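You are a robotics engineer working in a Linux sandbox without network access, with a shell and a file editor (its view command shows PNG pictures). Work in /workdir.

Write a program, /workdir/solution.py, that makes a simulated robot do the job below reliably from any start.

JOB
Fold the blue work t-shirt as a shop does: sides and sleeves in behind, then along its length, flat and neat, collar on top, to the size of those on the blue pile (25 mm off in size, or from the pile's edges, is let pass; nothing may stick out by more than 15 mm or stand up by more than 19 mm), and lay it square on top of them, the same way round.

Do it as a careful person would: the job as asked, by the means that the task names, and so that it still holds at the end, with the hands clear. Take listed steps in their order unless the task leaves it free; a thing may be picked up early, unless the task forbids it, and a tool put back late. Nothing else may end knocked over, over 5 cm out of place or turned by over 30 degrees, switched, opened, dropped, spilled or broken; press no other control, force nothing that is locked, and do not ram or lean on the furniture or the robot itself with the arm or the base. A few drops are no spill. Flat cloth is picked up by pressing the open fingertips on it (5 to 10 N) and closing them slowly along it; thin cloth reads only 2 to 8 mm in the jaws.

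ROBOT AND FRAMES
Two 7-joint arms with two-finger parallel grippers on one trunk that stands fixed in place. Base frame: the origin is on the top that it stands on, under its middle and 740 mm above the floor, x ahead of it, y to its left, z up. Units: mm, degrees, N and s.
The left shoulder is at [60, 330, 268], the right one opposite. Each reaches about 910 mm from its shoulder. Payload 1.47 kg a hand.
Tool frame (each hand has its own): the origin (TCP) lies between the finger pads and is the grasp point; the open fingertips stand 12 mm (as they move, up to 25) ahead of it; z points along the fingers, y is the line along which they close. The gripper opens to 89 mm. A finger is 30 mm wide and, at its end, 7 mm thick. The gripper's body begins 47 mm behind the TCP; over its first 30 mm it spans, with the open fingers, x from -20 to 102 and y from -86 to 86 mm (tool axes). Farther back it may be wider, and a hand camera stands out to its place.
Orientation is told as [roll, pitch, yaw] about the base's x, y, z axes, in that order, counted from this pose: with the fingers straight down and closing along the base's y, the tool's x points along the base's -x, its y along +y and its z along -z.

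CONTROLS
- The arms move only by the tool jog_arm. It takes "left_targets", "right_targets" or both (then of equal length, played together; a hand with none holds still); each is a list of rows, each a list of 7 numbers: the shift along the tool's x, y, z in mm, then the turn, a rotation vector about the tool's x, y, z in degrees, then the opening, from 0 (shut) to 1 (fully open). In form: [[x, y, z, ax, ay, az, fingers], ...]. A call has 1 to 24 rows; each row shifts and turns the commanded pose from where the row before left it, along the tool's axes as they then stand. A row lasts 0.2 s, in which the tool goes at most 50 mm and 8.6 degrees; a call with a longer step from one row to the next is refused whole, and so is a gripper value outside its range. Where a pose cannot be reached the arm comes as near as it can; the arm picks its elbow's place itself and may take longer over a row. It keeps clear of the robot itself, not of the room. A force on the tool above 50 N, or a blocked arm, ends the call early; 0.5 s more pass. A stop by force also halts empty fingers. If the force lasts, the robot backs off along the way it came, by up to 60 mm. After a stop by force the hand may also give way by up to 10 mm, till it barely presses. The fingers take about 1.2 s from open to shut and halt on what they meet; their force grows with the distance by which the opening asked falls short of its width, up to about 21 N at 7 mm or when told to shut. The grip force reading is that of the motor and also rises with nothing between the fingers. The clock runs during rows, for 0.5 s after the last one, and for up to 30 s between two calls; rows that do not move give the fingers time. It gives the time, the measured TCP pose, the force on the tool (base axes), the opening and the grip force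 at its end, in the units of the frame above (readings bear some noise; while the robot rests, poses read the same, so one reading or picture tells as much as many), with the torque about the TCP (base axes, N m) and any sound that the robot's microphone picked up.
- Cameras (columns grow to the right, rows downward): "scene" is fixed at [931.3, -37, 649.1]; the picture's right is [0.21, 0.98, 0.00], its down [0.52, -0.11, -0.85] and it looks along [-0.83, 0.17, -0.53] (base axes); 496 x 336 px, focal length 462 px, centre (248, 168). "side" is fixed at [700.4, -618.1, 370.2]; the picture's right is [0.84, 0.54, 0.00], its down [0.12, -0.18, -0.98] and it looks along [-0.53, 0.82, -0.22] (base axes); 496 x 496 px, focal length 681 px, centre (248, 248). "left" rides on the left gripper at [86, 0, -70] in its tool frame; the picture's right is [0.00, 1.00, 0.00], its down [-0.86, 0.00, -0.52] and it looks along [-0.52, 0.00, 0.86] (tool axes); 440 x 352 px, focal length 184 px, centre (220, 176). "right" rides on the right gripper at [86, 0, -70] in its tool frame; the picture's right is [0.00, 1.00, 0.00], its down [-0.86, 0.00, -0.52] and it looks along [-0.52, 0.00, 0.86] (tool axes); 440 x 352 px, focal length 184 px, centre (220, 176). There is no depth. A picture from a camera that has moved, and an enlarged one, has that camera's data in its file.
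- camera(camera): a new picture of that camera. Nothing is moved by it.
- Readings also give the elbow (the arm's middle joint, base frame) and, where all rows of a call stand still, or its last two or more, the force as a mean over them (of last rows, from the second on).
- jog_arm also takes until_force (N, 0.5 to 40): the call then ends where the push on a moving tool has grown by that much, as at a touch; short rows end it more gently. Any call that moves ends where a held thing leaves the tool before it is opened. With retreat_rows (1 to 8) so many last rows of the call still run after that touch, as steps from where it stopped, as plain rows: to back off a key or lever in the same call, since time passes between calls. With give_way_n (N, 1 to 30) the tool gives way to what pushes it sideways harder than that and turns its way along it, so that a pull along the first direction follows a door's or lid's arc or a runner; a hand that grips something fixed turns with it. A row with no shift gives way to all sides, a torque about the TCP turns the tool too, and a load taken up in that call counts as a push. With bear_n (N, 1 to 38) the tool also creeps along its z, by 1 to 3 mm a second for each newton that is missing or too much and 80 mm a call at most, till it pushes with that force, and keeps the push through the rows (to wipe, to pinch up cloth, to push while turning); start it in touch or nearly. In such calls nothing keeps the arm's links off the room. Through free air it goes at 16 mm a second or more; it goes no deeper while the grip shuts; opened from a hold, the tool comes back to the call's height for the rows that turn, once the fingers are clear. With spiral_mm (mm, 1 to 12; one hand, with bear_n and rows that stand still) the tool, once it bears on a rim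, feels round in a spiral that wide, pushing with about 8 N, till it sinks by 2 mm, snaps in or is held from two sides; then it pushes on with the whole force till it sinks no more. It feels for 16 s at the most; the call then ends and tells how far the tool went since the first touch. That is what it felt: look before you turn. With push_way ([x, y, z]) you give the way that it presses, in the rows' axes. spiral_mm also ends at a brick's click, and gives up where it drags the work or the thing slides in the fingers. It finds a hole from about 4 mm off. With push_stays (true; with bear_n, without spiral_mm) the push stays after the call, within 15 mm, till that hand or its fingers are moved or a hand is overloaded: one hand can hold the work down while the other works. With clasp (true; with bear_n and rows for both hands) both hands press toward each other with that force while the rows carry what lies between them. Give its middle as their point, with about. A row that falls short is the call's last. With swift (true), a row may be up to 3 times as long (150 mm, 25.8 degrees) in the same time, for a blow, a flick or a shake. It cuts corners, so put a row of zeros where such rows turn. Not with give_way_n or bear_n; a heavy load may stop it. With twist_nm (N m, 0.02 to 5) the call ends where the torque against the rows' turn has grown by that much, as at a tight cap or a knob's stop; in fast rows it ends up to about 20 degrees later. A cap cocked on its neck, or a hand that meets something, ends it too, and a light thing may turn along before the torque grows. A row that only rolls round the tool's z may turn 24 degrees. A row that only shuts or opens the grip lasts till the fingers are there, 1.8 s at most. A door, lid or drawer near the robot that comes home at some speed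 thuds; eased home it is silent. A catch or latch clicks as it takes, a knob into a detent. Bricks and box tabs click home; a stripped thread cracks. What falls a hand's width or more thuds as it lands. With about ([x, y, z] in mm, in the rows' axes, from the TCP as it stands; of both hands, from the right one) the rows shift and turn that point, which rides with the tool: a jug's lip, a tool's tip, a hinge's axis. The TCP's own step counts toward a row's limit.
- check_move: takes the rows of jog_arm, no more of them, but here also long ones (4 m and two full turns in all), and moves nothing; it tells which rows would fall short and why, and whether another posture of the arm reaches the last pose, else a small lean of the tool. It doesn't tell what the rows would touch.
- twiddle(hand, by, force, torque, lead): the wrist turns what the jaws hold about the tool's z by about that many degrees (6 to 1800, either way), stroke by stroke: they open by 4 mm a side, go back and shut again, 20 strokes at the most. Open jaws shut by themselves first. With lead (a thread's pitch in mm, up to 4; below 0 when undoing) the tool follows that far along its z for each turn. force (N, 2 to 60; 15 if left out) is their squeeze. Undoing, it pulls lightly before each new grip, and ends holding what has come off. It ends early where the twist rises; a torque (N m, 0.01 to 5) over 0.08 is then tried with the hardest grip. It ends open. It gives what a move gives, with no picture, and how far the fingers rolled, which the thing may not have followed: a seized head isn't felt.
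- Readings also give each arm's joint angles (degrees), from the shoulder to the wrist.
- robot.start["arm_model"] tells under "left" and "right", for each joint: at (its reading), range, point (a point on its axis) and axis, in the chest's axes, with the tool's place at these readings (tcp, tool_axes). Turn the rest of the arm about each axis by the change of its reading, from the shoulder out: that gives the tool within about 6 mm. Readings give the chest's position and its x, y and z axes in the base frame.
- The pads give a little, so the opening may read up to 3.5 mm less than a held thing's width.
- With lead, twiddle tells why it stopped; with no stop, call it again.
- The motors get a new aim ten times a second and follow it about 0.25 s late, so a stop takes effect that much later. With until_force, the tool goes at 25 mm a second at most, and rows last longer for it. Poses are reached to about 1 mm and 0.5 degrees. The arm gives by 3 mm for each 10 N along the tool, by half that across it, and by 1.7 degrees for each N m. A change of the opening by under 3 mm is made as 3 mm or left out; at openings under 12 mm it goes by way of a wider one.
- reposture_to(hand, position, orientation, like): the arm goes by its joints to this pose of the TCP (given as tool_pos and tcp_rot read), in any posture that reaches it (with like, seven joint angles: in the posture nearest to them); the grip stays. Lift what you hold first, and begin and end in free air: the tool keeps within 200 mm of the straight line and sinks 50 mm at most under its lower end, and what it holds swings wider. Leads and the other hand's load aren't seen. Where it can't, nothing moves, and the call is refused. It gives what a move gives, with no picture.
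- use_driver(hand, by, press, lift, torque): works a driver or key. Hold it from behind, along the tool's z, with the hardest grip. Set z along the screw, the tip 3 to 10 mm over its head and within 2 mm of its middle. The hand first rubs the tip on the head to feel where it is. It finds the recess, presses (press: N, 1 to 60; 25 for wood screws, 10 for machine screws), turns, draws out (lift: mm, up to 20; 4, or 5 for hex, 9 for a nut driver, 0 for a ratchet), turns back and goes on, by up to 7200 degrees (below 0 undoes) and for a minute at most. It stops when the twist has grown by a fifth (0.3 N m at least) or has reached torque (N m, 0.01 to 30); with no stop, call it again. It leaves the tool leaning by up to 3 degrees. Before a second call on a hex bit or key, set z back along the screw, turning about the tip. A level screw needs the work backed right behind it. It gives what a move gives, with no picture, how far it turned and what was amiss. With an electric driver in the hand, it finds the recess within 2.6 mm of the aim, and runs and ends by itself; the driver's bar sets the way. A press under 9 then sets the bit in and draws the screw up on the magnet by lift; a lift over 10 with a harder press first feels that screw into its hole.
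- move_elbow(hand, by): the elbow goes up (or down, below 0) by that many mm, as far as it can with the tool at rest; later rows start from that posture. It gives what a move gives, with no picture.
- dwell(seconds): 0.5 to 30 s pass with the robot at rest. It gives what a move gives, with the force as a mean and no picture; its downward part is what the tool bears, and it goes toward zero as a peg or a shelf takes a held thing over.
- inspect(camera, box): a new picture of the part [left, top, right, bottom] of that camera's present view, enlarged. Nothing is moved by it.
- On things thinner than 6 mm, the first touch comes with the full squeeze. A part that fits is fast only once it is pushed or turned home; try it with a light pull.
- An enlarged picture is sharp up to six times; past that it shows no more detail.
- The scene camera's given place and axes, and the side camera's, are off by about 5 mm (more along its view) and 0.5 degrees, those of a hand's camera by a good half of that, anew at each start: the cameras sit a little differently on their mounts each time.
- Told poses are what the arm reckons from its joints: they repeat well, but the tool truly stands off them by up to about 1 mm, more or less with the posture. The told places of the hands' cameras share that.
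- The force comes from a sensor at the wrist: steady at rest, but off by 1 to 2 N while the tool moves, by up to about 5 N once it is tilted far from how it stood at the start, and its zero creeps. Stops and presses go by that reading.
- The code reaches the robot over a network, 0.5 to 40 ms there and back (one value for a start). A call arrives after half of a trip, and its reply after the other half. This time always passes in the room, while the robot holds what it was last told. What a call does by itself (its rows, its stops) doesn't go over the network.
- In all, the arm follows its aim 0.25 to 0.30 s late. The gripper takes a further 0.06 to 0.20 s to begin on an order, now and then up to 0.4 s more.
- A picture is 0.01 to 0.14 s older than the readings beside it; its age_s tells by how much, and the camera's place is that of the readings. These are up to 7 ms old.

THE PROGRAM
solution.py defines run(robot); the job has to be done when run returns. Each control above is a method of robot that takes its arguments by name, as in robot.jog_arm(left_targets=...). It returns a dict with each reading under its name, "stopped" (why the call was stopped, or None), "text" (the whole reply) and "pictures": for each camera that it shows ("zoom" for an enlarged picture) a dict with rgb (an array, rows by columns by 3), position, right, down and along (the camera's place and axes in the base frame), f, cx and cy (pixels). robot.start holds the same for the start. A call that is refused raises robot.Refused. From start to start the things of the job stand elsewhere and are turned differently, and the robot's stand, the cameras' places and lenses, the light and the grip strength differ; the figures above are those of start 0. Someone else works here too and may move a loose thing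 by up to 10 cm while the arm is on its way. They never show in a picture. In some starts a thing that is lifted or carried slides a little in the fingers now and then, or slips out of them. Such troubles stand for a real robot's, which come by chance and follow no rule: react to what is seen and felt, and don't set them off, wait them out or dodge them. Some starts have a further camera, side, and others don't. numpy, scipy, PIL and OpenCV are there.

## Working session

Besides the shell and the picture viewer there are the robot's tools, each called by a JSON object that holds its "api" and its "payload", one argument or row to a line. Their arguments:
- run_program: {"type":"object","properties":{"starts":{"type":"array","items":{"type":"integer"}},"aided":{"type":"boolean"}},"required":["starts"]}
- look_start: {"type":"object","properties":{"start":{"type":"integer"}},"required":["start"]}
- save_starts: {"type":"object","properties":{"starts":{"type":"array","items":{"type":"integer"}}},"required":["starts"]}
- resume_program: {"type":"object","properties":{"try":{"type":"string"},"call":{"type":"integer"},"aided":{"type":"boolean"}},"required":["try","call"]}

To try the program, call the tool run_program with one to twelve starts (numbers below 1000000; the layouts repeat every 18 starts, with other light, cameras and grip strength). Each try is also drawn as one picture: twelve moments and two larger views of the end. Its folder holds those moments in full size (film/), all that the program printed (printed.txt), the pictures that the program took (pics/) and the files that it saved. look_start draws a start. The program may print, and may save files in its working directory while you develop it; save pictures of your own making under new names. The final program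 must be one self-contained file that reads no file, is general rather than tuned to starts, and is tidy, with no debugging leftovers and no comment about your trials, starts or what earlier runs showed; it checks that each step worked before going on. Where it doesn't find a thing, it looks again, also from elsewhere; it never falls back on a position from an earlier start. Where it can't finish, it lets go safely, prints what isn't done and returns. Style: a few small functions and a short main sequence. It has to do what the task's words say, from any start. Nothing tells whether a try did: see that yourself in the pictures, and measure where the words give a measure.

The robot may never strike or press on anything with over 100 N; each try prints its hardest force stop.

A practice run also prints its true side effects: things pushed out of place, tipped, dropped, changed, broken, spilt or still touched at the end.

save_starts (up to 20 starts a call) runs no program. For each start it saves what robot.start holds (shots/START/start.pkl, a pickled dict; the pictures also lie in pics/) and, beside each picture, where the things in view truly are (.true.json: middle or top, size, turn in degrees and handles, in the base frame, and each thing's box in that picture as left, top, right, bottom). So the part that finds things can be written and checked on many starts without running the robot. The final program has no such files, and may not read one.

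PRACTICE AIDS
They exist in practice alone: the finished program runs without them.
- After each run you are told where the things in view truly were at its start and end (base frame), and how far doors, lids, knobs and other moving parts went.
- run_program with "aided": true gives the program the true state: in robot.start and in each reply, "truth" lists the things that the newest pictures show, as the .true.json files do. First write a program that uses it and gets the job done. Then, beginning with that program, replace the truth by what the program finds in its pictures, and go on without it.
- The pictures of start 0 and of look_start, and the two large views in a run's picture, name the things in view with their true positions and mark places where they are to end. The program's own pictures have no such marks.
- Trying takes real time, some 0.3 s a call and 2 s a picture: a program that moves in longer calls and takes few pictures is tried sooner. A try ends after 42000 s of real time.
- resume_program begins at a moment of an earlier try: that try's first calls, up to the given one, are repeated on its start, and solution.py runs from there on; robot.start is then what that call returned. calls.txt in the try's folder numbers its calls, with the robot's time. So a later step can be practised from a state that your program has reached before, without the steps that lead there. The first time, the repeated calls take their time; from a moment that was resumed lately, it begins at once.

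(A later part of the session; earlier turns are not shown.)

```bash
cd /workdir; ls; ls dev dev/src src 2>/dev/null; wc -l dev/src/main.py src/main.py 2>/dev/null
```

```text
dev
pics
runs
shots
solution.py
start0
dev:
corners.py
e1.py
e2.py
e3.py
fake.py
fake2.py
fin.py
fitctl.py
hm.py
keys.py
lg.sh
lib.py
m_left.png
m_right.png
m_scene.png
mk.sh
mont.py
o.png
o1.png
o2.png
o3.png
scan.py
show.sh
src
st.py
t1.py
t2.py
tv.py
v.py

dev/src:
core.py
core_old.py
dev.py
exp1.py
expD.py
expE.py
main.py
main_faceup.py
probe.py
see.py
var.py
wrap.py
wrap_faceup.py
  632 dev/src/main.py
  632 total
```

```bash
cd /workdir/dev; cat mk.sh; cat src/main.py
```

```text
#!/bin/bash
cd /workdir/dev; cat "$@" > ../solution.py; python3 -m py_compile ../solution.py && wc -l ../solution.py; rm -rf ../__pycache__
"""Folds the blue t-shirt as a shop does and lays it on the blue pile.

The shirt is drawn flat over the bench's front edge, face up. Each side is lifted along its fold line and laid
down on its own sleeve. The strip is then lifted across its middle and draped onto the pile, collar on top.
All places are in bench coordinates: u along the bench, v toward the wall, z up from its top.
"""
import cv2
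import numpy as np
from scipy import ndimage
from scipy.spatial.transform import Rotation

HANDS = ('left', 'right')
BENCH = Rotation.from_euler('z', 45, degrees=True).as_matrix()   # the bench's axes in the base frame
DOWN = np.diag([-1., 1., -1.])
BASE = {'left': np.array([276., 191.]), 'right': np.array([-191., -276.])}
PLACES = np.dstack(np.meshgrid(np.arange(-200., 1060, 2), np.arange(-354., 260, 2)))   # the top, every 2 mm
CAMERA = np.array([86., 0., -70.])   # a hand's camera in its tool frame
TIP = 25          # how far the shut fingertips stand ahead of the TCP
PILE_TOP = 39
AXIS = 3          # the way that the shirt points while it is folded
SIDE = 240        # from the shirt's middle to its side seams
V = dict(tension=20, hem_half=130, top_half=138, front=-396, high=500, sag=25, last=6,
         c_in=0, c_open=0.36, c_up=125, drag=55, loop=14, c_ten=0, c_roll=25,
         d_in=32, d_open=0.5, d_up=290, trail=462, length=362, d_loop=14, d_ten=6, d_roll=25,
         e_back=85, e_in=52, e_open=0.8, e_force=10, e_ten=4, e_press=0, e_lean=20, e_drag=10)


class Trouble(Exception):
    """A step did not work."""


# ---------------------------------------------------------------- geometry

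def unit(degrees):
    return np.array([np.cos(np.radians(degrees)), np.sin(np.radians(degrees))])


def heading(way):
    return np.degrees(np.arctan2(way[1], way[0]))


def wrap(degrees):
    return (degrees + 180) % 360 - 180


def facing(yaw, lean=(0, 0)):
    """Tool axes: fingers down with the camera toward yaw, then leant by so many degrees toward u and v."""
    tilt = Rotation.from_rotvec([lean[1], -lean[0], 0], degrees=True)
    return (tilt * Rotation.from_euler('z', yaw + 180, degrees=True)).as_matrix() @ DOWN


def tips_at(place, height, axes, opening=None):
    """The pose that has the fingertips at a place and height."""
    return np.array([*place, height], float) - TIP * axes[:, 2], axes, opening


def overreach(hand, pose):
    """By how much a pose lies beyond the stretched arm."""
    fingers = pose[1][:, 2]
    wrist = pose[0] - 269 * fingers - [*BASE[hand], 268]
    along = wrist @ fingers
    return np.hypot(along, np.linalg.norm(wrist - along * fingers) - 76) - 625


def back_lean(hand, place, way):
    """The lean against `way` that keeps a wrist off its own shoulder, with the fingertips at a place."""
    for lean in range(4, 26):
        if np.linalg.norm(place + (269 + TIP) * unit(lean)[1] * unit(way) - BASE[hand]) > 220:
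            break
    return -lean * unit(way)


# ---------------------------------------------------------------- the arms

class Chain:
    """One arm's kinematics."""

    def __init__(self, start, hand):
        model, chest = start['arm_model'][hand], np.array(start['chest position'])
        self.at = np.array(model['at'])
        self.points = (model['point'] + chest) @ BENCH
        self.axes = np.array(model['axis']) @ BENCH
        self.tcp = (model['tcp'] + chest) @ BENCH
        self.tool = BENCH.T @ np.array(model['tool_axes']).T

    def forward(self, angles):
        """The tool's position and axes, and each joint's point and axis."""
        turn, shift, points, axes = np.eye(3), np.zeros(3), [], []
        for point, axis, angle in zip(self.points, self.axes, np.radians(angles - self.at)):
            points.append(turn @ point + shift)
            axes.append(turn @ axis)
            turn = turn @ cv2.Rodrigues(axis * angle)[0]
            shift = points[-1] - turn @ point
        return turn @ self.tcp + shift, turn @ self.tool, np.array(points), np.array(axes)

    def solve(self, position, tool, angles):
        """Joint angles for a pose, with the third joint left as given."""
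        angles, free = np.array(angles, float), np.arange(7) != 2
        for _ in range(80):
            at, turn, points, axes = self.forward(angles)
            error = np.r_[(position - at) / 250, cv2.Rodrigues(tool @ turn.T)[0].ravel()]
            jacobian = np.vstack([np.cross(axes, at - points).T / 250, axes.T]) * free
            change = np.degrees(jacobian.T @ np.linalg.solve(jacobian @ jacobian.T + 0.002 * np.eye(6), error))
            angles += change / max(1, np.abs(change).max() / 15)
            if np.abs(change).max() < 0.05:
                break
        return angles


class Arms:
    """The robot's controls in bench coordinates. A pose is (position, axes, opening); None keeps a part."""

    def __init__(self, robot):
        self.robot = robot
        self.state = robot.start
        self.opening = {hand: 1. for hand in HANDS}
        self.chain = {hand: Chain(robot.start, hand) for hand in HANDS}

    def call(self, control, **arguments):
        reply = getattr(self.robot, control)(**arguments)
        if 'left_tool_pos' in reply:
            self.state = reply
        return reply

    def pose(self, hand):
        turn = Rotation.from_euler('xyz', self.state[hand + '_tcp_rot'], degrees=True).as_matrix()
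        return BENCH.T @ self.state[hand + '_tool_pos'], BENCH.T @ turn @ DOWN, self.opening[hand]

    def tips(self, hand):
        position, axes, _ = self.pose(hand)
        return position + TIP * axes[:, 2]

    def holds(self, hand, thickness=1.5):
        return self.opening[hand] == 0 and self.state[hand + '_gripper_width'] > thickness

    def rows(self, rows, **options):
        """Plays rows for one hand or both."""
        for first in range(0, len(next(iter(rows.values()))), 24):
            part = {hand: np.array(r[first:first + 24], float).tolist() for hand, r in rows.items()}
            reply = self.call('jog_arm', **{hand + '_targets': r for hand, r in part.items()}, **options)
            self.opening.update({hand: r[-1][6] for hand, r in part.items()})
            if reply['stopped']:
                raise Trouble(reply['stopped'])

    def move(self, step=48, **ways):
        """Takes the hands through their lists of poses together, in straight lines."""
        now = {hand: self.pose(hand) for hand in ways}
        rows = {hand: [] for hand in ways}
        for goals in zip(*ways.values()):
            legs, count = {}, 1
            for hand, goal in zip(ways, goals):
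                goal = [old if new is None else new for old, new in zip(now[hand], goal)]
                turn = Rotation.from_matrix(now[hand][1].T @ goal[1]).as_rotvec(degrees=True)
                legs[hand] = now[hand], goal[0] - now[hand][0], turn, goal[2]
                count = max(count, np.linalg.norm(legs[hand][1]) / step, np.linalg.norm(turn) / 8.4)
                now[hand] = goal
            count = int(np.ceil(count))
            for hand, ((_, axes, opening), shift, turn, final) in legs.items():
                for k in range(count):
                    axes_k = axes @ Rotation.from_rotvec(turn * k / count, degrees=True).as_matrix()
                    rows[hand].append([*(axes_k.T @ shift / count), *(turn / count),
                                       np.interp(k + 1, [0, count], [opening, final])])
        self.rows(rows)

    def set_fingers(self, hands, opening):
        self.rows({hand: [[0, 0, 0, 0, 0, 0, opening]] for hand in hands})

    def reposture(self, hand, pose, swivel=0):
        """Goes to a pose by the joints, ending with the elbow up and the wrist unwound."""
        position, axes = pose[:2]
        bearing = heading(position[:2] - BASE[hand])
        side = -1 if hand == 'left' else 1
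        roll = wrap(bearing - heading(axes[:, 1]) - 90)
        guess = [side * (bearing + 45) - swivel, 0, swivel, 110, 0, 60, side * roll]
        try:
            reply = self.call('reposture_to', hand=hand, position=(BENCH @ position).tolist(),
                              orientation=Rotation.from_matrix(BENCH @ axes @ DOWN).as_euler('xyz', degrees=True).tolist(),
                              like=self.chain[hand].solve(position, axes, guess).tolist())
        except self.robot.Refused:
            return self.move(**{hand: [(position, axes, None)]})
        if reply['stopped']:
            raise Trouble(reply['stopped'])

    def top_view(self, hand, level):
        """The colour that a hand's camera sees at each of PLACES, for what lies at that level; black out of view."""
        picture = self.call('camera', camera=hand)['pictures'][hand]
        rays = np.dstack([PLACES, np.full(PLACES.shape[:2], level)]) @ BENCH.T - picture['position']
        scale = picture['f'] / np.maximum(rays @ picture['along'], 1)
        column = picture['cx'] - 0.5 + scale * (rays @ picture['right'])
        row = picture['cy'] - 0.5 + scale * (rays @ picture['down'])
        above_fingers = picture['rgb'][:int(picture['cy']) + 32].astype(np.float32) + 1
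        return cv2.remap(above_fingers, column.astype(np.float32), row.astype(np.float32), cv2.INTER_LINEAR)

    def look(self, hand, place, height, level):
        """A top view from right above a place."""
        yaw = {'left': -75, 'right': 100}[hand]
        axes = facing(yaw, 31 * unit(yaw))
        self.reposture(hand, (np.array([*place, height]) - axes @ CAMERA, axes))
        return self.top_view(hand, level)


# ---------------------------------------------------------------- seeing

def is_blue(colours):
    red, blue = colours[..., 0], colours[..., 2]
    return blue - red > 0.16 * (blue + red + 40)


def largest(mask):
    """The largest patch of a mask, with its holes filled."""
    labels, _ = ndimage.label(ndimage.binary_opening(mask, iterations=2))
    return ndimage.binary_fill_holes(labels == 1 + np.argmax(np.bincount(labels.ravel(), minlength=2)[1:]))


class Shape:
    """A patch seen from above, measured from an origin: along `way`, toward its collar, and across, to the left."""

    def __init__(self, mask, origin=None, way=0):
        self.mask, self.points, self.origin, self.way = mask, PLACES[mask], origin, way

    def at(self, along, across):
        return self.origin + along * unit(self.way) + across * unit(self.way + 90)

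    def local(self, places):
        return (places - self.origin) @ unit(self.way), (places - self.origin) @ unit(self.way + 90)

    @staticmethod
    def outermost(sign, values, others, lanes):
        found = [(sign * values[np.abs(others - lane) < 3]).max(initial=-np.inf) for lane in np.ravel(lanes)]
        if not np.isfinite(found).all():
            raise Trouble('the cloth does not have the outline that it should')
        return sign * np.reshape(found, np.shape(lanes))

    def end(self, sign, across):
        """How far along it the collar end (1) or the other end (-1) lies."""
        return self.outermost(sign, *self.local(self.points), across)

    def side(self, sign, along):
        """How far across it the left (1) or the right (-1) edge lies."""
        return self.outermost(sign, *self.local(self.points)[::-1], along)

    def align(self, signs, first, last):
        """Turns `way` to run with a stretch of one edge or both."""
        along = np.linspace(first, last, 25)
        edges = [np.column_stack([along, self.side(sign, along)]).astype(np.float32) for sign in signs]
        self.way += np.mean([heading(cv2.fitLine(edge, cv2.DIST_HUBER, 2, 0.01, 0.001)[:2, 0]) for edge in edges])

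    def corner(self, bearing, radius):
        """The middle of the cloth round its outermost point in a direction, counted from `way`."""
        tip = self.points[np.argmax(self.points @ unit(self.way + bearing))]
        return self.points[np.linalg.norm(self.points - tip, axis=1) < radius].mean(0)

    def centre_on_collar(self):
        """Puts the origin midway between the collar's two tips."""
        along, across = self.local(self.points)
        halves = [(sign * across > 30) & (sign * across < 130) for sign in (1, -1)]
        if not all(half.any() for half in halves):
            raise Trouble('the collar is not in view')
        self.origin = np.mean([self.points[half][along[half] > along[half].max() - 4].mean(0) for half in halves], 0)


class Pile(Shape):
    """The pile, measured from its middle. Once its size is known, the far side and the folded end place it."""

    def __init__(self, colours, known):
        super().__init__(largest(is_blue(colours) & (PLACES[..., 0] > 415)), way=90)
        if len(self.points) < 15000:
            raise Trouble('the pile is not in view')
        self.origin = self.points[self.points[:, 0] > self.points[:, 0].max() - 260].mean(0)
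        for _ in range(2):
            self.align([-1], -100, 80)
        far_way = self.way
        if known:
            self.way += known.flare
        else:
            self.align([-1, 1], -120, 80)
        self.flare = self.way - far_way
        lanes = np.linspace(-120, 80, 21)
        far = np.median(self.side(-1, lanes))
        fold = np.median(self.end(-1, far + np.arange(40, 200, 10)))
        collar = self.end(1, far + np.arange(20, 200, 4))
        self.width = known.width if known else np.median(self.side(1, lanes)) - far
        self.length = known.length if known else collar.max() - fold
        self.origin = self.at(fold + self.length / 2, far + self.width / 2)
        if not (240 < self.width < 310 and 310 < self.length < 390 and abs(collar.max() - fold - self.length) < 20):
            raise Trouble('the pile is not in view')
        if collar[0] > collar.max() - 8:
            raise Trouble("the pile's collars do not face the wall")

    def covers(self, places, margin):
        along, across = self.local(places)
        return (np.abs(along) < self.length / 2 + 30) & (across < self.width / 2 + margin) & (across > -self.width)


def find_print(colours, mask):
    """The middle of the lettering on the chest and the way across it, if all of it shows."""
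    letters = ndimage.binary_erosion(mask, iterations=6) & ~is_blue(colours)
    points = PLACES[largest(ndimage.binary_dilation(letters, iterations=6)) & letters]
    if len(points) > 40:
        across = heading(np.linalg.eigh(np.cov(points.T))[1][:, 1]) % 180
        first, last = np.percentile(points @ unit(across), [1, 99])
        if 120 < last - first < 200:
            return points.mean(0) + ((first + last) / 2 - points.mean(0) @ unit(across)) * unit(across), across - 90
    return None, 0


def find_pile(arms, known=None):
    for place in ((770, 60), (720, 0), (810, 110)):
        try:
            return Pile(arms.look('left', place, 500, PILE_TOP - 4), known)
        except Trouble as trouble:
            reason = trouble
    raise reason


def find_shirt(arms, pile, level=6):
< truncated lines 319-352 >
...    arms.reposture(hand, tips_at(place, 120, axes), swivels[hand])
    for hand, (place, _) in spots.items():
        colours = arms.top_view(hand, 6)
        near = (np.linalg.norm(PLACES - place, axis=-1) < 90) & (colours.min(-1) >= 1) & ~pile.covers(PLACES, 20)
        if np.mean(is_blue(colours)[near] != shirt.mask[near]) > 0.2:
            raise Trouble('the shirt has been moved')


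def pinch(arms, spots, opening=0.4, force=7, thickness=1.5, height=7):
    """Presses the open fingertips on the cloth and closes them along it."""
    arms.move(step=30, **{hand: [tips_at(place, 60, axes, opening), tips_at(place, height, axes)]
                          for hand, (place, axes) in spots.items()})
    closing = [[0, 0, 0, 0, 0, 0, now] for now in np.linspace(opening, 0, round(opening * 10))]
    arms.rows({hand: closing for hand in spots}, bear_n=force)
    return all(arms.holds(hand, thickness) for hand in spots)


def carry(arms, stations, step=48):
    """Takes the cloth through stations, each a pose for either hand."""
    arms.move(step, **{hand: [station[hand] for station in stations] for hand in HANDS})
    if not all(arms.holds(hand) for hand in HANDS):
        raise Trouble('the cloth slipped out of the fingers')


def release(arms, away=(0, 0), opening=0.3):
    """Opens the fingers and draws them off the cloth."""
    arms.set_fingers(HANDS, opening)
    drawn = {hand: arms.pose(hand)[0] - 35 * arms.pose(hand)[1][:, 2] for hand in HANDS}
    arms.move(**{hand: [(drawn[hand], None, None), (drawn[hand] + [*away, 60], None, None)] for hand in HANDS})


def abreast(right, way, span, height, left_axes, right_axes, rise=0):
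    """A station with the right fingertips at a place and the left ones a span from there."""
    return {'left': tips_at(right + span * unit(way), height + rise, left_axes),
            'right': tips_at(right, height, right_axes)}


def astride(middle, height, way, span, leans, roll=0):
    """A station across the shirt, whose collar points along `way`; the hands lean toward the left one's side."""
    line = Rotation.from_euler('ZX', [way - 90, roll], degrees=True).as_matrix()
    return abreast(middle - span / 2 * unit(way - 90), way - 90, span, height,
                   *(line @ facing(0, (lean, 0)) for lean in leans))


# ---------------------------------------------------------------- the steps

def push_pile(arms, pile, shift):
    """Slides the pile sideways, with the open fingers against one of its sides."""
    travel, way = np.linalg.norm(shift), heading(shift)
    start = pile.origin - (pile.width / 2 + 45) * unit(way)
    if abs(way) < 90:
        axes, lead = facing(way + 180, 15 * unit(way)), 30
    else:
        leans = [facing(way + 180, lean * unit(way + 180)) for lean in range(0, 40, 2)]
        axes, lead = next((axes for axes in leans if overreach('left', tips_at(start, -4, axes)) < -5), leans[-1]), 25
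    end = start + (lead + travel) * unit(way)
    arms.reposture('left', tips_at(start, 120, axes))
    arms.move(step=30, left=[tips_at(start, 100, axes, 1), tips_at(start, -3, axes)])
    arms.move(step=12, left=[tips_at(end, -3, axes)])
    arms.move(left=[tips_at(end - 25 * unit(way), 10, axes), tips_at(end - 25 * unit(way), 130, axes)])


def spread(arms, pile):
    """Hangs the shirt by a sleeve and a hem corner beyond the bench's edge and draws it in flat, face up."""
    heap = find_shirt(arms, pile)
    sleeve, hem, way = heap_corners(heap)
    crowded = np.clip(230 - np.linalg.norm(sleeve - BASE['right']), 0, 90) / 4
    spot = {'left': (sleeve, facing(way - 21, -crowded * unit(way - 21)))}
    arms.reposture('right', tips_at((80, -480), 275, facing(0)))
    approach(arms, spot, heap, pile, {'left': 20})
    if not pinch(arms, spot):
        raise Trouble('the sleeve was not caught')
    arms.move(left=[tips_at(sleeve + 20, 100, facing(way - 36, -crowded * unit(way - 21))),
                    tips_at((max(sleeve[0], 0) + 200, min(sleeve[1] + 40, -110)), 200, facing(-75, (0, 10)))])
    arms.move(right=[tips_at(hem + (-40, -60), 140, facing(way + 44), 0.4)])
    if not any(pinch(arms, {'right': (hem + deeper * unit(way + 20), facing(way + 44))}) for deeper in (0, 10, 20)):
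        raise Trouble('the hem corner was not caught')

    def station(right, way, span, height, left_yaw, right_yaw, out=0):
        right = np.array(right)
        return abreast(right, way, span, height, facing(left_yaw, (0, -out)),
                       facing(right_yaw, back_lean('right', right, 0) - (0, out)))
    carry(arms, [{'left': tips_at((400, -240), 355, facing(-77, (0, -15))),
                  'right': tips_at((80, -320), 275, facing(15, (0, -15)))},
                 station((25, -448), 0, 425, 430, -70, -20, 35)])
    arms.reposture('left', station((25, -448), 0, 535, 430, -66, -20, 35)['left'], 30)
    carry(arms, [station((10, -403), 3, 535, 175, -62, -25, 15), station((-15, -283), 11, 535, 65, -52, 0),
                 station((-45, -173), 16, 535, 35, -35, 10),
                 abreast(np.array([-87, -67]), 18, 525, 12, facing(-15, (-17, 0)), facing(0, (-8, 0)))])
    release(arms, (20, -10))


def turn_over(arms, pile):
    """Lifts the shirt by one side's fold line and lays it face down, with that side and its sleeve on its back."""
    shirt = find_shirt(arms, pile)
    if shirt.origin is None:
        raise Trouble('the shirt does not lie open')
    for _ in range(2):
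        shirt.align([1], -400, -160)
    line = np.median(shirt.side(1, np.linspace(-420, -260, 9))) - SIDE + V['hem_half']
    hem = shirt.at(shirt.end(-1, line - 15) + 20, line)
    shirt.centre_on_collar()
    shoulder = shirt.at(shirt.end(1, V['top_half']) - 20, V['top_half'])
    span, way = np.linalg.norm(shoulder - hem), heading(shoulder - hem)
    spots = {'right': (hem, facing(way, back_lean('right', hem, way))), 'left': (shoulder, facing(way))}
    approach(arms, spots, shirt, pile, {'left': 25, 'right': 0})
    if not pinch(arms, spots):
        raise Trouble('the side was not caught')

    def station(right, way, height, lean=0, twist=0, rise=0, span=span + V['tension']):
        roll = lean * unit(way + 90)
        return abreast(right, way, span, height, facing(way, roll / 3 + back_lean('left', right + span * unit(way), way)),
                       facing(way + twist, roll + back_lean('right', right + (0, -5 * lean), way)), rise)
    end, inward, drop = np.array([-52, V['front']]), unit(AXIS + 90), SIDE + V['hem_half']
    carry(arms, [station(hem + (5, -20), way, 70, span=span + V['tension'] / 2), station(np.array([-45, -190]), 7, 300),
                 station(np.array([-55, -130]), 8, V['high'], 5, -10),
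                 station(end + drop * inward, 13, V['high'] - 30, 15, -35, 30)])
    carry(arms, [station(end + (drop - 5) * inward, AXIS + 1, drop + 10, 15, -35),
                 station(end + (0.55 * drop - V['sag']) * inward, AXIS, 0.55 * drop, 8),
                 station(end + 45 * inward, AXIS, 60, 15), station(end, AXIS, 7, 20, span=span + V['last'])])
    release(arms)
    return end


def fold_other_side(arms, pile, crease):
    """Draws the shirt well onto the bench by its open side, and lays that side and its sleeve over its back."""
    shirt = find_shirt(arms, pile)
    shirt.origin, shirt.way = crease, AXIS
    low = Shape(shirt.mask & (shirt.local(PLACES)[0] < 200), crease, AXIS)
    hem = low.corner(135, 42)
    sleeve = shirt.corner(62, 42) + V['c_in'] * unit(AXIS - 58)
    spots = {'right': (hem, facing(AXIS - 25, (-4, 14))), 'left': (sleeve, facing(AXIS - 15, back_lean('left', sleeve, -15)))}
    approach(arms, spots, shirt, pile, {'left': 10, 'right': 0})
    if not pinch(arms, spots, V['c_open']):
        raise Trouble('the side was not caught')

    inward = unit(AXIS + 90)
    widths = {'right': 2 * V['hem_half'], 'left': 2 * V['top_half'] - 3}
    stations = [{}, {}, {}, {}]
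    for hand, (place, axes) in spots.items():
        along, across = shirt.local(place)
        along += V['c_ten'] * (hand == 'left')
        fold, flap = widths[hand] + V['drag'], across - widths[hand] - V['loop']
        yaw = {'right': 25, 'left': 15}[hand]
        path = [(across, V['c_up'] + 15 * (hand == 'left'), 0), (fold - 10, max(0.9 * flap, 85), 0.4),
                (fold - 0.7 * flap, 0.55 * flap + 5, 0.8), (fold - flap, 14, 1)]
        for station, (at, height, share) in zip(stations, path):
            place = shirt.at(along, at)
            roll = (V['c_roll'] * share if hand == 'left' else 14 + share * (V['c_roll'] - 14)) * inward
            station[hand] = tips_at(place, height, facing(AXIS + yaw * (2 * share - 1), roll + back_lean(hand, place - 5 * roll, -15 * (1 - share))))
    carry(arms, stations[:1], 30)
    carry(arms, stations[1:], 36)
    release(arms, opening=0.45)


def fold_length(arms, pile):
    """Lifts the strip by its shoulders, which draws the hem toward them, and lays them on the hem."""
    shirt = find_shirt(arms, pile, 10)
    shirt.origin, shirt.way = shirt.points.mean(0), AXIS
    for _ in range(2):
        shirt.align([-1, 1], -280, 240)
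    lanes = np.linspace(-280, 240, 21)
    shirt.origin = shirt.at(0, np.median(shirt.side(1, lanes) + shirt.side(-1, lanes)) / 2)
    tip, hem = shirt.end(1, np.arange(-110, 110, 4)).max(), np.median(shirt.end(-1, np.arange(-100, 101, 20)))
    sides = np.array([np.median(shirt.side(sign, tip - np.arange(70, 120, 10))) - sign * V['d_in'] for sign in (1, -1)])
    grip = shirt.end(1, sides).min() - 24
    middle, span, way = shirt.at(grip, sides.mean()), sides[0] - sides[1], shirt.way + 180
    leans = 8, 8
    first = astride(middle, 0, way, span, leans)
    spots = {hand: ((pose[0] + TIP * pose[1][:, 2])[:2], pose[1]) for hand, pose in first.items()}
    approach(arms, spots, shirt, pile, {'left': 10, 'right': 0})
    if not pinch(arms, spots, V['d_open'], 8, 5):
        raise Trouble('the shoulders were not caught')

    hem_now = grip - V['trail'] * (grip - hem) / 625
    flap = V['length'] - (tip - grip)
    fold = hem_now + tip - hem - V['length'] - V['d_loop']

    def station(along, height, roll=0):
        return astride(shirt.at(along, sides.mean()), height, way, span + V['d_ten'], leans, -roll)
    carry(arms, [station(grip - 5, 60), station(grip, V['d_up'], -10)], 36)
    carry(arms, [station(fold, 0.92 * flap), station(fold - 0.55 * flap, 0.62 * flap, V['d_roll'] / 2),
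                 station(fold - 0.92 * flap, 65, V['d_roll']), station(fold - flap, 18, V['d_roll'])], 40)
    release(arms, opening=0.5)


def drape(pile, length, span):
    """Stations that set the hanging shirt's fold on the pile's and lay it down toward the collars."""
    hang, leans = length - V['e_back'] - 20, (10, V['e_lean'])
    fold, end = 9 - length / 2, V['e_drag'] + length / 2 - V['e_back']
    path = [(fold - 5, hang + 35), (fold, hang), (fold + 0.25 * hang, 0.87 * hang), (fold + 0.62 * hang, 0.58 * hang),
            (end - 8, 62), (end, 17)]
    return [astride(pile.at(along, 0), PILE_TOP + height, pile.way, span, leans) for along, height in path]


def reach_shift(pile):
    """How far the pile has to come toward the right arm."""
    stations, toward = drape(pile, V['length'], 170), np.array([*unit(pile.way + 90), 0])
    for travel in range(0, 300, 5):
        if all(overreach('right', (station['right'][0] + travel * toward, station['right'][1])) < -8 for station in stations):
            break
    return travel * toward[:2]


def lay_on_pile(arms, pile):
    """Pinches all layers at the collar end, carries the shirt hanging from there and lays it on the pile."""
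    shirt = find_shirt(arms, pile, 16)
    shirt.origin, shirt.way = shirt.points.mean(0), AXIS + 180
    for _ in range(2):
        shirt.align([-1, 1], -130, 100)
    lanes = np.linspace(-130, 100, 21)
    shirt.origin = shirt.at(0, np.median(shirt.side(1, lanes) + shirt.side(-1, lanes)) / 2)
    tip, fold = shirt.end(1, np.arange(-110, 110, 4)).max(), np.median(shirt.end(-1, np.arange(-100, 101, 20)))
    span, way, leans = np.median(shirt.side(1, lanes) - shirt.side(-1, lanes)) - 2 * V['e_in'], shirt.way, (10, V['e_lean'])
    grip = shirt.at(tip - V['e_back'], 0)
    first = astride(grip, 0, way, span, leans)
    spots = {hand: ((pose[0] + TIP * pose[1][:, 2])[:2], pose[1]) for hand, pose in first.items()}
    approach(arms, spots, shirt, pile, {'left': 0, 'right': 0})
    if not pinch(arms, spots, V['e_open'], V['e_force'], 8, 22):
        print('not all layers were caught')

    span += V['e_ten']
    stations = drape(pile, tip - fold, span)
    carry(arms, [astride(grip - 15 * unit(way), 70, way, span, leans), astride(grip - 120 * unit(way), 220, way, span, leans),
                 astride(grip - 230 * unit(way), 330, way - 15, span, leans), stations[0]], 40)
    carry(arms, stations[1:], 32)
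    if V['e_press']:
        arms.rows({hand: [[0, 0, 0, 0, 0, 0, now] for now in np.linspace(0, V['e_open'], 6)] for hand in HANDS}, bear_n=V['e_press'])
    release(arms, opening=V['e_open'])
    arms.move(right=[tips_at((250, -300), 220, facing(0))])


# ---------------------------------------------------------------- the job

def check_result(arms, pile):
    colours = arms.look('left', pile.at(160, 0), 500, PILE_TOP + 12)
    mask = largest(is_blue(colours) & pile.covers(PLACES, 120))
    along, across = pile.local(PLACES[mask])
    over = [along.max() - pile.length / 2, -along.min() - pile.length / 2, across.max() - pile.width / 2, -across.min() - pile.width / 2]
    print('over', np.round(over), find_print(colours, mask))


def let_go(arms):
    holding = [hand for hand in HANDS if arms.holds(hand)]
    if holding:
        arms.move(**{hand: [tips_at(np.clip(arms.tips(hand)[:2], (-60, -300), (900, -100)), 60, arms.pose(hand)[1])] for hand in holding})
    release(arms)


def attempt(step, arms, *arguments):
    for last in (False, True):
        try:
            return step(arms, *arguments)
        except Trouble as trouble:
            print(trouble)
            let_go(arms)
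            if last or 'caught' not in str(trouble):
                raise


def run(robot):
    arms = Arms(robot)
    try:
        pile = find_pile(arms)
        home = pile.origin
        crowding = pile.width / 2 + 5 - pile.local(np.array([[615, -240], [565, 50]]))[1].min()
        if crowding > 5:
            push_pile(arms, pile, (crowding + 5) * unit(pile.way - 90))
            pile = find_pile(arms, pile)
        attempt(spread, arms, pile)
        crease = attempt(turn_over, arms, pile)
        attempt(fold_other_side, arms, pile, crease)
        attempt(fold_length, arms, pile)
        for _ in range(3):
            pile = find_pile(arms, pile)
            if not reach_shift(pile).any():
                break
            push_pile(arms, pile, reach_shift(pile) + 10 * unit(pile.way + 90))
        lay_on_pile(arms, pile)
        check_result(arms, pile)
        push_pile(arms, pile, home - pile.origin)
    except Trouble as trouble:
        print('Not done:', trouble)
```

```bash
cd /workdir/dev; cat src/core.py; cat src/wrap.py; cat src/var.py
```

```text
"""Folds the blue t-shirt as a shop does and lays it on the blue pile.

All places are in bench coordinates: u along the bench, v toward the wall, z up from its top.
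"""
import cv2
import numpy as np
from scipy import ndimage
from scipy.spatial.transform import Rotation

HANDS = ('left', 'right')
BENCH = Rotation.from_euler('z', 45, degrees=True).as_matrix()   # the bench's axes in the base frame
DOWN = np.diag([-1., 1., -1.])
BASE = {'left': np.array([276., 191.]), 'right': np.array([-191., -276.])}
TIP = 25          # how far the shut fingertips stand ahead of the TCP
JAWS = 0.4        # opening for a pinch


class Trouble(Exception):
    """A step did not work."""


# ---------------------------------------------------------------- geometry

def unit(degrees):
    return np.array([np.cos(np.radians(degrees)), np.sin(np.radians(degrees))])


def heading(way):
    return np.degrees(np.arctan2(way[1], way[0]))


def wrap(degrees):
    return (degrees + 180) % 360 - 180


def facing(yaw, lean=(0, 0)):
    """Tool axes: fingers down with the camera toward yaw, then leant by so many degrees toward u and v."""
    tilt = Rotation.from_rotvec([lean[1], -lean[0], 0], degrees=True)
    return (tilt * Rotation.from_euler('z', yaw + 180, degrees=True)).as_matrix() @ DOWN


def tips_at(place, height, axes, opening=0.):
    """The pose that has the fingertips at a place and height."""
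    return np.array([*place, height], float) - TIP * axes[:, 2], axes, opening


# ---------------------------------------------------------------- the arms

class Chain:
    """One arm's kinematics."""

    def __init__(self, start, hand):
        model, chest = start['arm_model'][hand], np.array(start['chest position'])
        self.at = np.array(model['at'])
        self.points = (model['point'] + chest) @ BENCH
        self.axes = np.array(model['axis']) @ BENCH
        self.tcp = (model['tcp'] + chest) @ BENCH
        self.tool = BENCH.T @ np.array(model['tool_axes']).T

    def forward(self, angles):
        """The tool's position and axes, and each joint's point and axis."""
        turn, shift, points, axes = np.eye(3), np.zeros(3), [], []
        for point, axis, angle in zip(self.points, self.axes, np.radians(angles - self.at)):
            points.append(turn @ point + shift)
            axes.append(turn @ axis)
            turn = turn @ cv2.Rodrigues(axis * angle)[0]
            shift = points[-1] - turn @ point
        return turn @ self.tcp + shift, turn @ self.tool, np.array(points), np.array(axes)

    def solve(self, position, tool, angles):
        """Joint angles for a pose, with the third joint left as given."""
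        angles, free = np.array(angles, float), np.arange(7) != 2
        for _ in range(80):
            at, turn, points, axes = self.forward(angles)
            error = np.r_[(position - at) / 250, cv2.Rodrigues(tool @ turn.T)[0].ravel()]
            jacobian = np.vstack([np.cross(axes, at - points).T / 250, axes.T]) * free
            change = np.degrees(jacobian.T @ np.linalg.solve(jacobian @ jacobian.T + 0.002 * np.eye(6), error))
            angles += change / max(1, np.abs(change).max() / 15)
            if np.abs(change).max() < 0.05:
                break
        return angles


class Arms:
    """The robot's controls in bench coordinates. A pose is (position, axes, opening); None keeps a part."""

    def __init__(self, robot):
        self.robot = robot
        self.state = robot.start
        self.opening = {hand: 1. for hand in HANDS}
        self.chain = {hand: Chain(robot.start, hand) for hand in HANDS}

    def call(self, control, **arguments):
        reply = getattr(self.robot, control)(**arguments)
        if 'left_tool_pos' in reply:
            self.state = reply
        return reply

    def pose(self, hand):
        turn = Rotation.from_euler('xyz', self.state[hand + '_tcp_rot'], degrees=True).as_matrix()
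        return BENCH.T @ self.state[hand + '_tool_pos'], BENCH.T @ turn @ DOWN, self.opening[hand]

    def tips(self, hand):
        position, axes, _ = self.pose(hand)
        return position + TIP * axes[:, 2]

    def width(self, hand):
        return self.state[hand + '_gripper_width']

    def rows(self, rows, **options):
        """Plays rows for one hand or both; tells why they were stopped, if they were."""
        for first in range(0, len(next(iter(rows.values()))), 24):
            part = {hand: np.array(r[first:first + 24], float).tolist() for hand, r in rows.items()}
            reply = self.call('jog_arm', **{hand + '_targets': r for hand, r in part.items()}, **options)
            self.opening.update({hand: r[-1][6] for hand, r in part.items()})
            if reply['stopped']:
                return reply['stopped']
        return None

    def move(self, step=48, **ways):
        """Takes the hands through their lists of poses together, in straight lines."""
        now = {hand: self.pose(hand) for hand in ways}
        rows = {hand: [] for hand in ways}
        for goals in zip(*ways.values()):
            legs, count = {}, 1
            for hand, goal in zip(ways, goals):
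                goal = [old if new is None else new for old, new in zip(now[hand], goal)]
                turn = Rotation.from_matrix(now[hand][1].T @ goal[1]).as_rotvec(degrees=True)
                legs[hand] = now[hand], goal[0] - now[hand][0], turn, goal[2]
                count = max(count, np.linalg.norm(legs[hand][1]) / step, np.linalg.norm(turn) / 8.4)
                now[hand] = goal
            count = int(np.ceil(count))
            for hand, ((_, axes, opening), shift, turn, final) in legs.items():
                for k in range(count):
                    axes_k = axes @ Rotation.from_rotvec(turn * k / count, degrees=True).as_matrix()
                    rows[hand].append([*(axes_k.T @ shift / count), *(turn / count),
                                       np.interp(k + 1, [0, count], [opening, final])])
        return self.rows(rows)

    def reposture(self, hand, pose, swivel=0):
        """Goes to a pose by the joints, ending with the elbow up and the wrist unwound."""
        position, axes = pose[:2]
        bearing = heading(position[:2] - BASE[hand])
        side = -1 if hand == 'left' else 1
        roll = wrap(bearing - heading(axes[:, 1]) - 90)
        like = self.chain[hand].solve(position, axes, [side * (bearing + 45) - swivel, 0, swivel, 110, 0, 60, side * roll])
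        self.call('reposture_to', hand=hand, position=(BENCH @ position).tolist(), like=like.tolist(),
                  orientation=Rotation.from_matrix(BENCH @ axes @ DOWN).as_euler('xyz', degrees=True).tolist())

    def raise_elbow(self, hand):
        self.call('move_elbow', hand=hand, by=400)

    def picture(self, camera):
        picture = dict(self.call('camera', camera=camera)['pictures'][camera])
        for key in ('position', 'right', 'down', 'along'):
            picture[key] = BENCH.T @ picture[key]
        return picture


# ---------------------------------------------------------------- development logging
import time as _time, pickle as _pickle
def UV(p): return (BENCH.T@np.array([*p[:3]] if len(p)>2 else [*p,0],float))
def _work(rep):
    w=[x for x in rep.get('truth') or [] if 'work' in x['name']]
    return w[0] if w else None
_A=Arms
class Arms(_A):
    tag=''
    def __init__(s,robot):
        if 'arm_model' not in robot.start: print('no arm model')
        super().__init__(robot); s.t0=_time.time(); s.n=0; s.real=type(robot).__name__!='Fake'
        s.opening={h:(0. if s.state[h+'_gripper_width']<11 else min(1,s.state[h+'_gripper_width']/88.9)) for h in HANDS}
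        globals()['_arms']=s
    def log(s,*a):
        if s.real:
            with open('log.txt','a') as f: print(*a,file=f)
        elif s.robot.verbose: print('   #',*a) if not str(a[0])[:1].isdigit() and 'pic' not in str(a[0]) else None
    def call(s,control,**kw):
        try: r=super().call(control,**kw)
        except s.robot.Refused as e:
            s.log('REFUSED',control,str(e)[:300]); raise
        s.n+=1
        if control in('camera','inspect'):
            w=_work(r); f=[x for x in r.get('truth') or [] if 'folded' in x['name']]
            s.log('   pic',s.n,kw['camera'],*( [[UV(c).round().astype(int).tolist() for c in w['own_corners']+[w['neck']]],'top',w['top_z']] if w else []),*[f"pile{UV(x['centre']).round().astype(int).tolist()}/{x['yaw']-45:.0f}" for x in f])
        else:
            l=s.state
            s.log(f"{s.n} {s.tag} t{l['time']} r{_time.time()-s.t0:.0f}",*[f"|{h[0]} {s.tips(h).round().astype(int).tolist()} F{UV(l[h+'_wrist_force']).round(1).tolist()} w{l[h+'_gripper_width']} q{np.round(l[h+'_joint angles']).astype(int).tolist()}" for h in HANDS], r.get('stopped') or '', r.get('text','')[r.get('text','').find('short')-80:][:200].replace('\n',' ') if 'short' in r.get('text','') else '')
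        return r
def _tagged(name):
    f=globals()[name]
    def g(arms,*a,**k):
        old=arms.tag; arms.tag=name
        if not arms.real: arms.robot.tag=name; arms.robot.before(name,*a)
        try: r=f(arms,*a,**k)
        except Trouble as t: arms.log('TROUBLE',name,t); raise
        if not arms.real: arms.robot.after(name,*a); arms.robot.tag=old
        arms.tag=old
        if name=='find_pile':
            arms.log('PILE',r.origin.round(1),round(r.way-90,1),round(r.width),round(r.length))
            if not a or a[0] is None: _vary(arms,r)
        if name=='push_pile': arms.log('PUSH',np.round(a[1]))
        if name in STEREO and arms.real:
            for c,rot,yaw in STEREO[name]:
                if c[0]>400: arms.reposture('left',tips_at((750,-100),250,facing(-20)))
                else: arms.reposture('left',tips_at((560,0),300,facing(-50)))
                stereo(arms,np.array(c,float),rot,0,name[:6],'right',yaw)
        return r
    globals()[name]=g
for _n in 'find_pile find_shirt spread turn_over fold_other_side fold_length push_pile lay_on_pile let_go'.split(): _tagged(_n)
STEREO={'fold_length':[((230,-190),93,10)]}
_carry=carry
def carry(arms,stations,step=48):
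    try: _carry(arms,stations,step)
    finally:
        if arms.tag in SNAP: snap(arms)
_shots=[]
def stereo(arms,centre,rot,base,tag='',hand='left',yaw=None,ahead=False):
    yaw=(-75 if centre[0]>450 else -110) if yaw is None else yaw
    axes=facing(yaw,31*unit(yaw)); Z=[]; old=arms.tag; arms.tag='stereo'
    if not arms.real: arms.robot.tag='stereo'
    for i,d in enumerate(((20,20),(130,60),(90,-70),(-40,-90)) if ahead else ((-70,60),(70,60),(70,-60),(-70,-60))):
        pose=(np.array([*(centre+d[0]*unit(rot)+d[1]*unit(rot+90)-(0 if ahead else 35)*unit(yaw)),base+(340 if ahead else 300)])-axes@CAMERA,axes,1)
        if i==0: arms.reposture(hand,pose); arms.move(**{hand:[pose]})
        else: arms.move(**{hand:[pose]})
        if arms.real:
            r=arms.call('inspect',camera=hand,box=[50,20,390,292]); Z.append({k:np.array(v) for k,v in r['pictures']['zoom'].items()})
    if arms.real:
        w=_work(r); f=[x for x in r.get('truth') or [] if 'folded' in x['name']]
        if f and base>0: centre,rot=UV(f[0]['centre'])[:2],f[0]['yaw']-45
        _shots.append(dict(tag=tag,centre=centre,rot=rot,base=base,Z=Z,work=w)); _pickle.dump(_shots,open('stereo.pkl','wb'))
    arms.tag=old
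def snap(arms):
    if arms.real:
        for c in ('scene','side'):
            try: arms.call('camera',camera=c)
            except arms.robot.Refused: pass
_check=check_result
def check_result(arms,pile):
    arms.tag='check'
    if not arms.real: arms.robot.tag='check'
    try: return _check(arms,pile)
    finally: stereo(arms,pile.origin,pile.way-90,39,'end',yaw=-20)
_LAY={0:(699,-64,0),1:(771,-83,9),2:(785,-115,2),3:(797,-101,2),4:(713,-97,3),5:(784,-33,-9),6:(794,-86,18),7:(785,-112,-6),8:(783,-107,-1),9:(801,-135,5),10:(776,-104,-9),11:(769,-88,-6),12:(784,-108,-12),13:(794,-46,-2),14:(776,-94,2),15:(776,-54,1),16:(690,-65,16),17:(769,-37,0)}
def _vary(arms,pile):
    d={k:np.linalg.norm([*(pile.origin-p[:2]),3*(pile.way-90-p[2])]) for k,p in _LAY.items()}; k=min(d,key=d.get)
    if d[k]>12: k=12
    V.update(VAR.get(k,{})); arms.log('LAYOUT',k,V)
SNAP=[]; VAR={}
SNAP=['turn_over','fold_other_side','fold_length','lay_on_pile']
```

```bash
cd /workdir/dev; cat src/see.py; cat fake2.py
```

```text
# ---------------------------------------------------------------- seeing

def top_view(picture, height):
    """The picture's colour at each of PLACES, for what lies at that height; black where the hand may hide it."""
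    rays = np.dstack([PLACES, np.full(PLACES.shape[:2], height)]) - picture['position']
    depth = np.maximum(rays @ picture['along'], 1)
    column = picture['cx'] + picture['f'] * (rays @ picture['right']) / depth - 0.5
    row = picture['cy'] + picture['f'] * (rays @ picture['down']) / depth - 0.5
    return cv2.remap(picture['rgb'].astype(np.float32), column.astype(np.float32), row.astype(np.float32), cv2.INTER_LINEAR)


def is_blue(colours):
    red, blue = colours[..., 0], colours[..., 2]
    return blue - red > 0.16 * (blue + red + 40)


def largest(mask):
    """The largest patch of a mask, with its holes filled."""
    labels, count = ndimage.label(ndimage.binary_opening(mask, iterations=2))
    return ndimage.binary_fill_holes(labels == 1 + np.argmax(np.bincount(labels.ravel(), minlength=2)[1:]))


def rim(points, way, lanes):
    """The outermost of the points toward `way`, in narrow lanes that lie so far to its left."""
    along, aside = points @ unit(way), points @ unit(way + 90)
    reach = [along[np.abs(aside - lane) < 3].max(initial=-np.inf) for lane in lanes]
    if not np.isfinite(reach).all():
        raise Trouble('an edge is not where it should be')
    return np.outer(reach, unit(way)) + np.outer(lanes, unit(way + 90))


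def edge(points, way, one, other):
    """The straight edge that faces about `way`, abreast of two places: its middle and the way it truly faces."""
    found = rim(points, way, np.linspace(one @ unit(way + 90), other @ unit(way + 90), 25))
    du, dv, u, v = cv2.fitLine(found.astype(np.float32), cv2.DIST_WELSCH, 3, 0.01, 0.001).ravel()
    return np.array([u, v], float), way + (heading([du, dv]) - way) % 180 - 90
"""fake robot with drawn pictures"""
from fake import *
from v import PILES,cv2
import fake
def U(d): return np.array([np.cos(np.radians(d)),np.sin(np.radians(d))])
def put(poly,o,w): return np.array([o+a*U(w)+b*U(w+90) for a,b in poly])
HEAP=[(0,0),(45,88),(110,95),(105,130),(150,140),(175,185),(400,75),(545,10),(535,-20),(300,-105),(155,-125),(118,-112),(140,-75)]
def shirt(l,r):
    def half(h): return [(-485,232),(-105,232),(-100,300),(20,350),(145,138),(170,90),(187,80),(165,30)] if h is None else [(-485,h),(145,h+8),(170,90),(187,80),(165,30)]
    return half(l)+[(a,-b) for a,b in half(r)[::-1]]
PILE=[(-175,137),(125,137),(150,110),(175,75),(160,0),(175,-75),(150,-110),(125,-137),(-175,-137)]
TEXT=[(-8,-80),(8,-80),(8,80),(-8,80)]
class Fake(fake.Fake):
    put=staticmethod(put); shirt=staticmethod(shirt); TEXT=TEXT
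    def __init__(s,n,verbose=True,pile=None):
        super().__init__(n,verbose); u,v,r=pile or PILES.get(n,(780,-40,0)); s.pile=[np.array([u,v],float),r+90]
        t=[x for x in s.start['truth'] if 'work' in x['name']][0]
        ref=np.array([[306,-102],[327,81],[339,0],[133,-120],[102,93],[444,310]],float); cur=np.array([c[:2] for c in t['own_corners']]+[t['neck'][:2],t['corners'][0][:2]])
        A=ref-ref.mean(0); Bm=cur-cur.mean(0); th=np.arctan2((A[:,0]*Bm[:,1]-A[:,1]*Bm[:,0]).sum(),(A*Bm).sum()); M=np.array([[np.cos(th),-np.sin(th)],[np.sin(th),np.cos(th)]])
        s.cloth=put(HEAP,UV(M@([146,-130]-ref.mean(0))+cur.mean(0)),np.degrees(th)+10.5); s.text=None; s.rel=None
    def jog_arm(s,**kw):
        if s.g['right']==0 and kw.get('right_targets') and kw['right_targets'][0][6]>0:
            s.rel={h:UV((lambda p,R:p+25*R[:,2])(*s.k[h].fk(s.q[h])[:2])) for h in s.k}
        return super().jog_arm(**kw)
    def before(s,name,*a): pass
    def after(s,name,*a):
        if name=='spread': s.w=8; s.o=s.rel['right']+468*U(8)-225*U(98); s.cloth=put(shirt(None,None),s.o,s.w); s.text=put(TEXT,s.o,s.w)
        elif name=='turn_over': s.w=3; s.o=s.rel['right']+465*U(3)+130*U(93); s.cloth=put(shirt(None,130),s.o,s.w); s.text=None
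        elif name=='fold_other_side': s.o=s.o+55*U(93); s.cloth=put(shirt(132,132),s.o,s.w)
        elif name=='fold_length': c=(s.rel['right']+s.rel['left'])/2+125*U(3); s.cloth=put(PILE,c,183); s.text=put(TEXT,c,183)
        elif name=='push_pile': s.pile[0]=s.pile[0]+a[1]
        elif name=='lay_on_pile': s.cloth=None; s.text=None
    def camera(s,camera):
        from lib import project,W
        r=super().camera(camera); p=r['pictures'][camera]
        if camera in s.k:
            U_,V_=np.meshgrid(np.arange(440)+.5,np.arange(352)+.5)
            from lib import backproject
            im=np.full((352,440,3),150,np.uint8)
            for poly,z,col in ((s.cloth,5,(70,110,170)),(s.text,5,(230,230,230)),(put(PILE,*s.pile),36,(70,110,170))):
                if poly is None: continue
                m=np.zeros((1000,1600),np.uint8); cv2.fillPoly(m,[np.int32(poly+[400,500])],1)
                P=UV(backproject(p,np.dstack([U_,V_]),z)); k=cv2.remap(m,np.float32(P[...,0]+400),np.float32(P[...,1]+500),cv2.INTER_NEAREST)>0
                im[k&((P[...,1]>-362))]=col
            p['rgb']=im
        return r
if __name__=='__main__':
    for n in map(int,sys.argv[2:]):
        G={}; exec(open('/workdir/solution.py').read(),G)
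        f=Fake(n,int(sys.argv[1])); print('start',n)
        try: G['run'](f)
        except Exception as e:
            import traceback; traceback.print_exc()
        print(round(f.t),f.worst)
```

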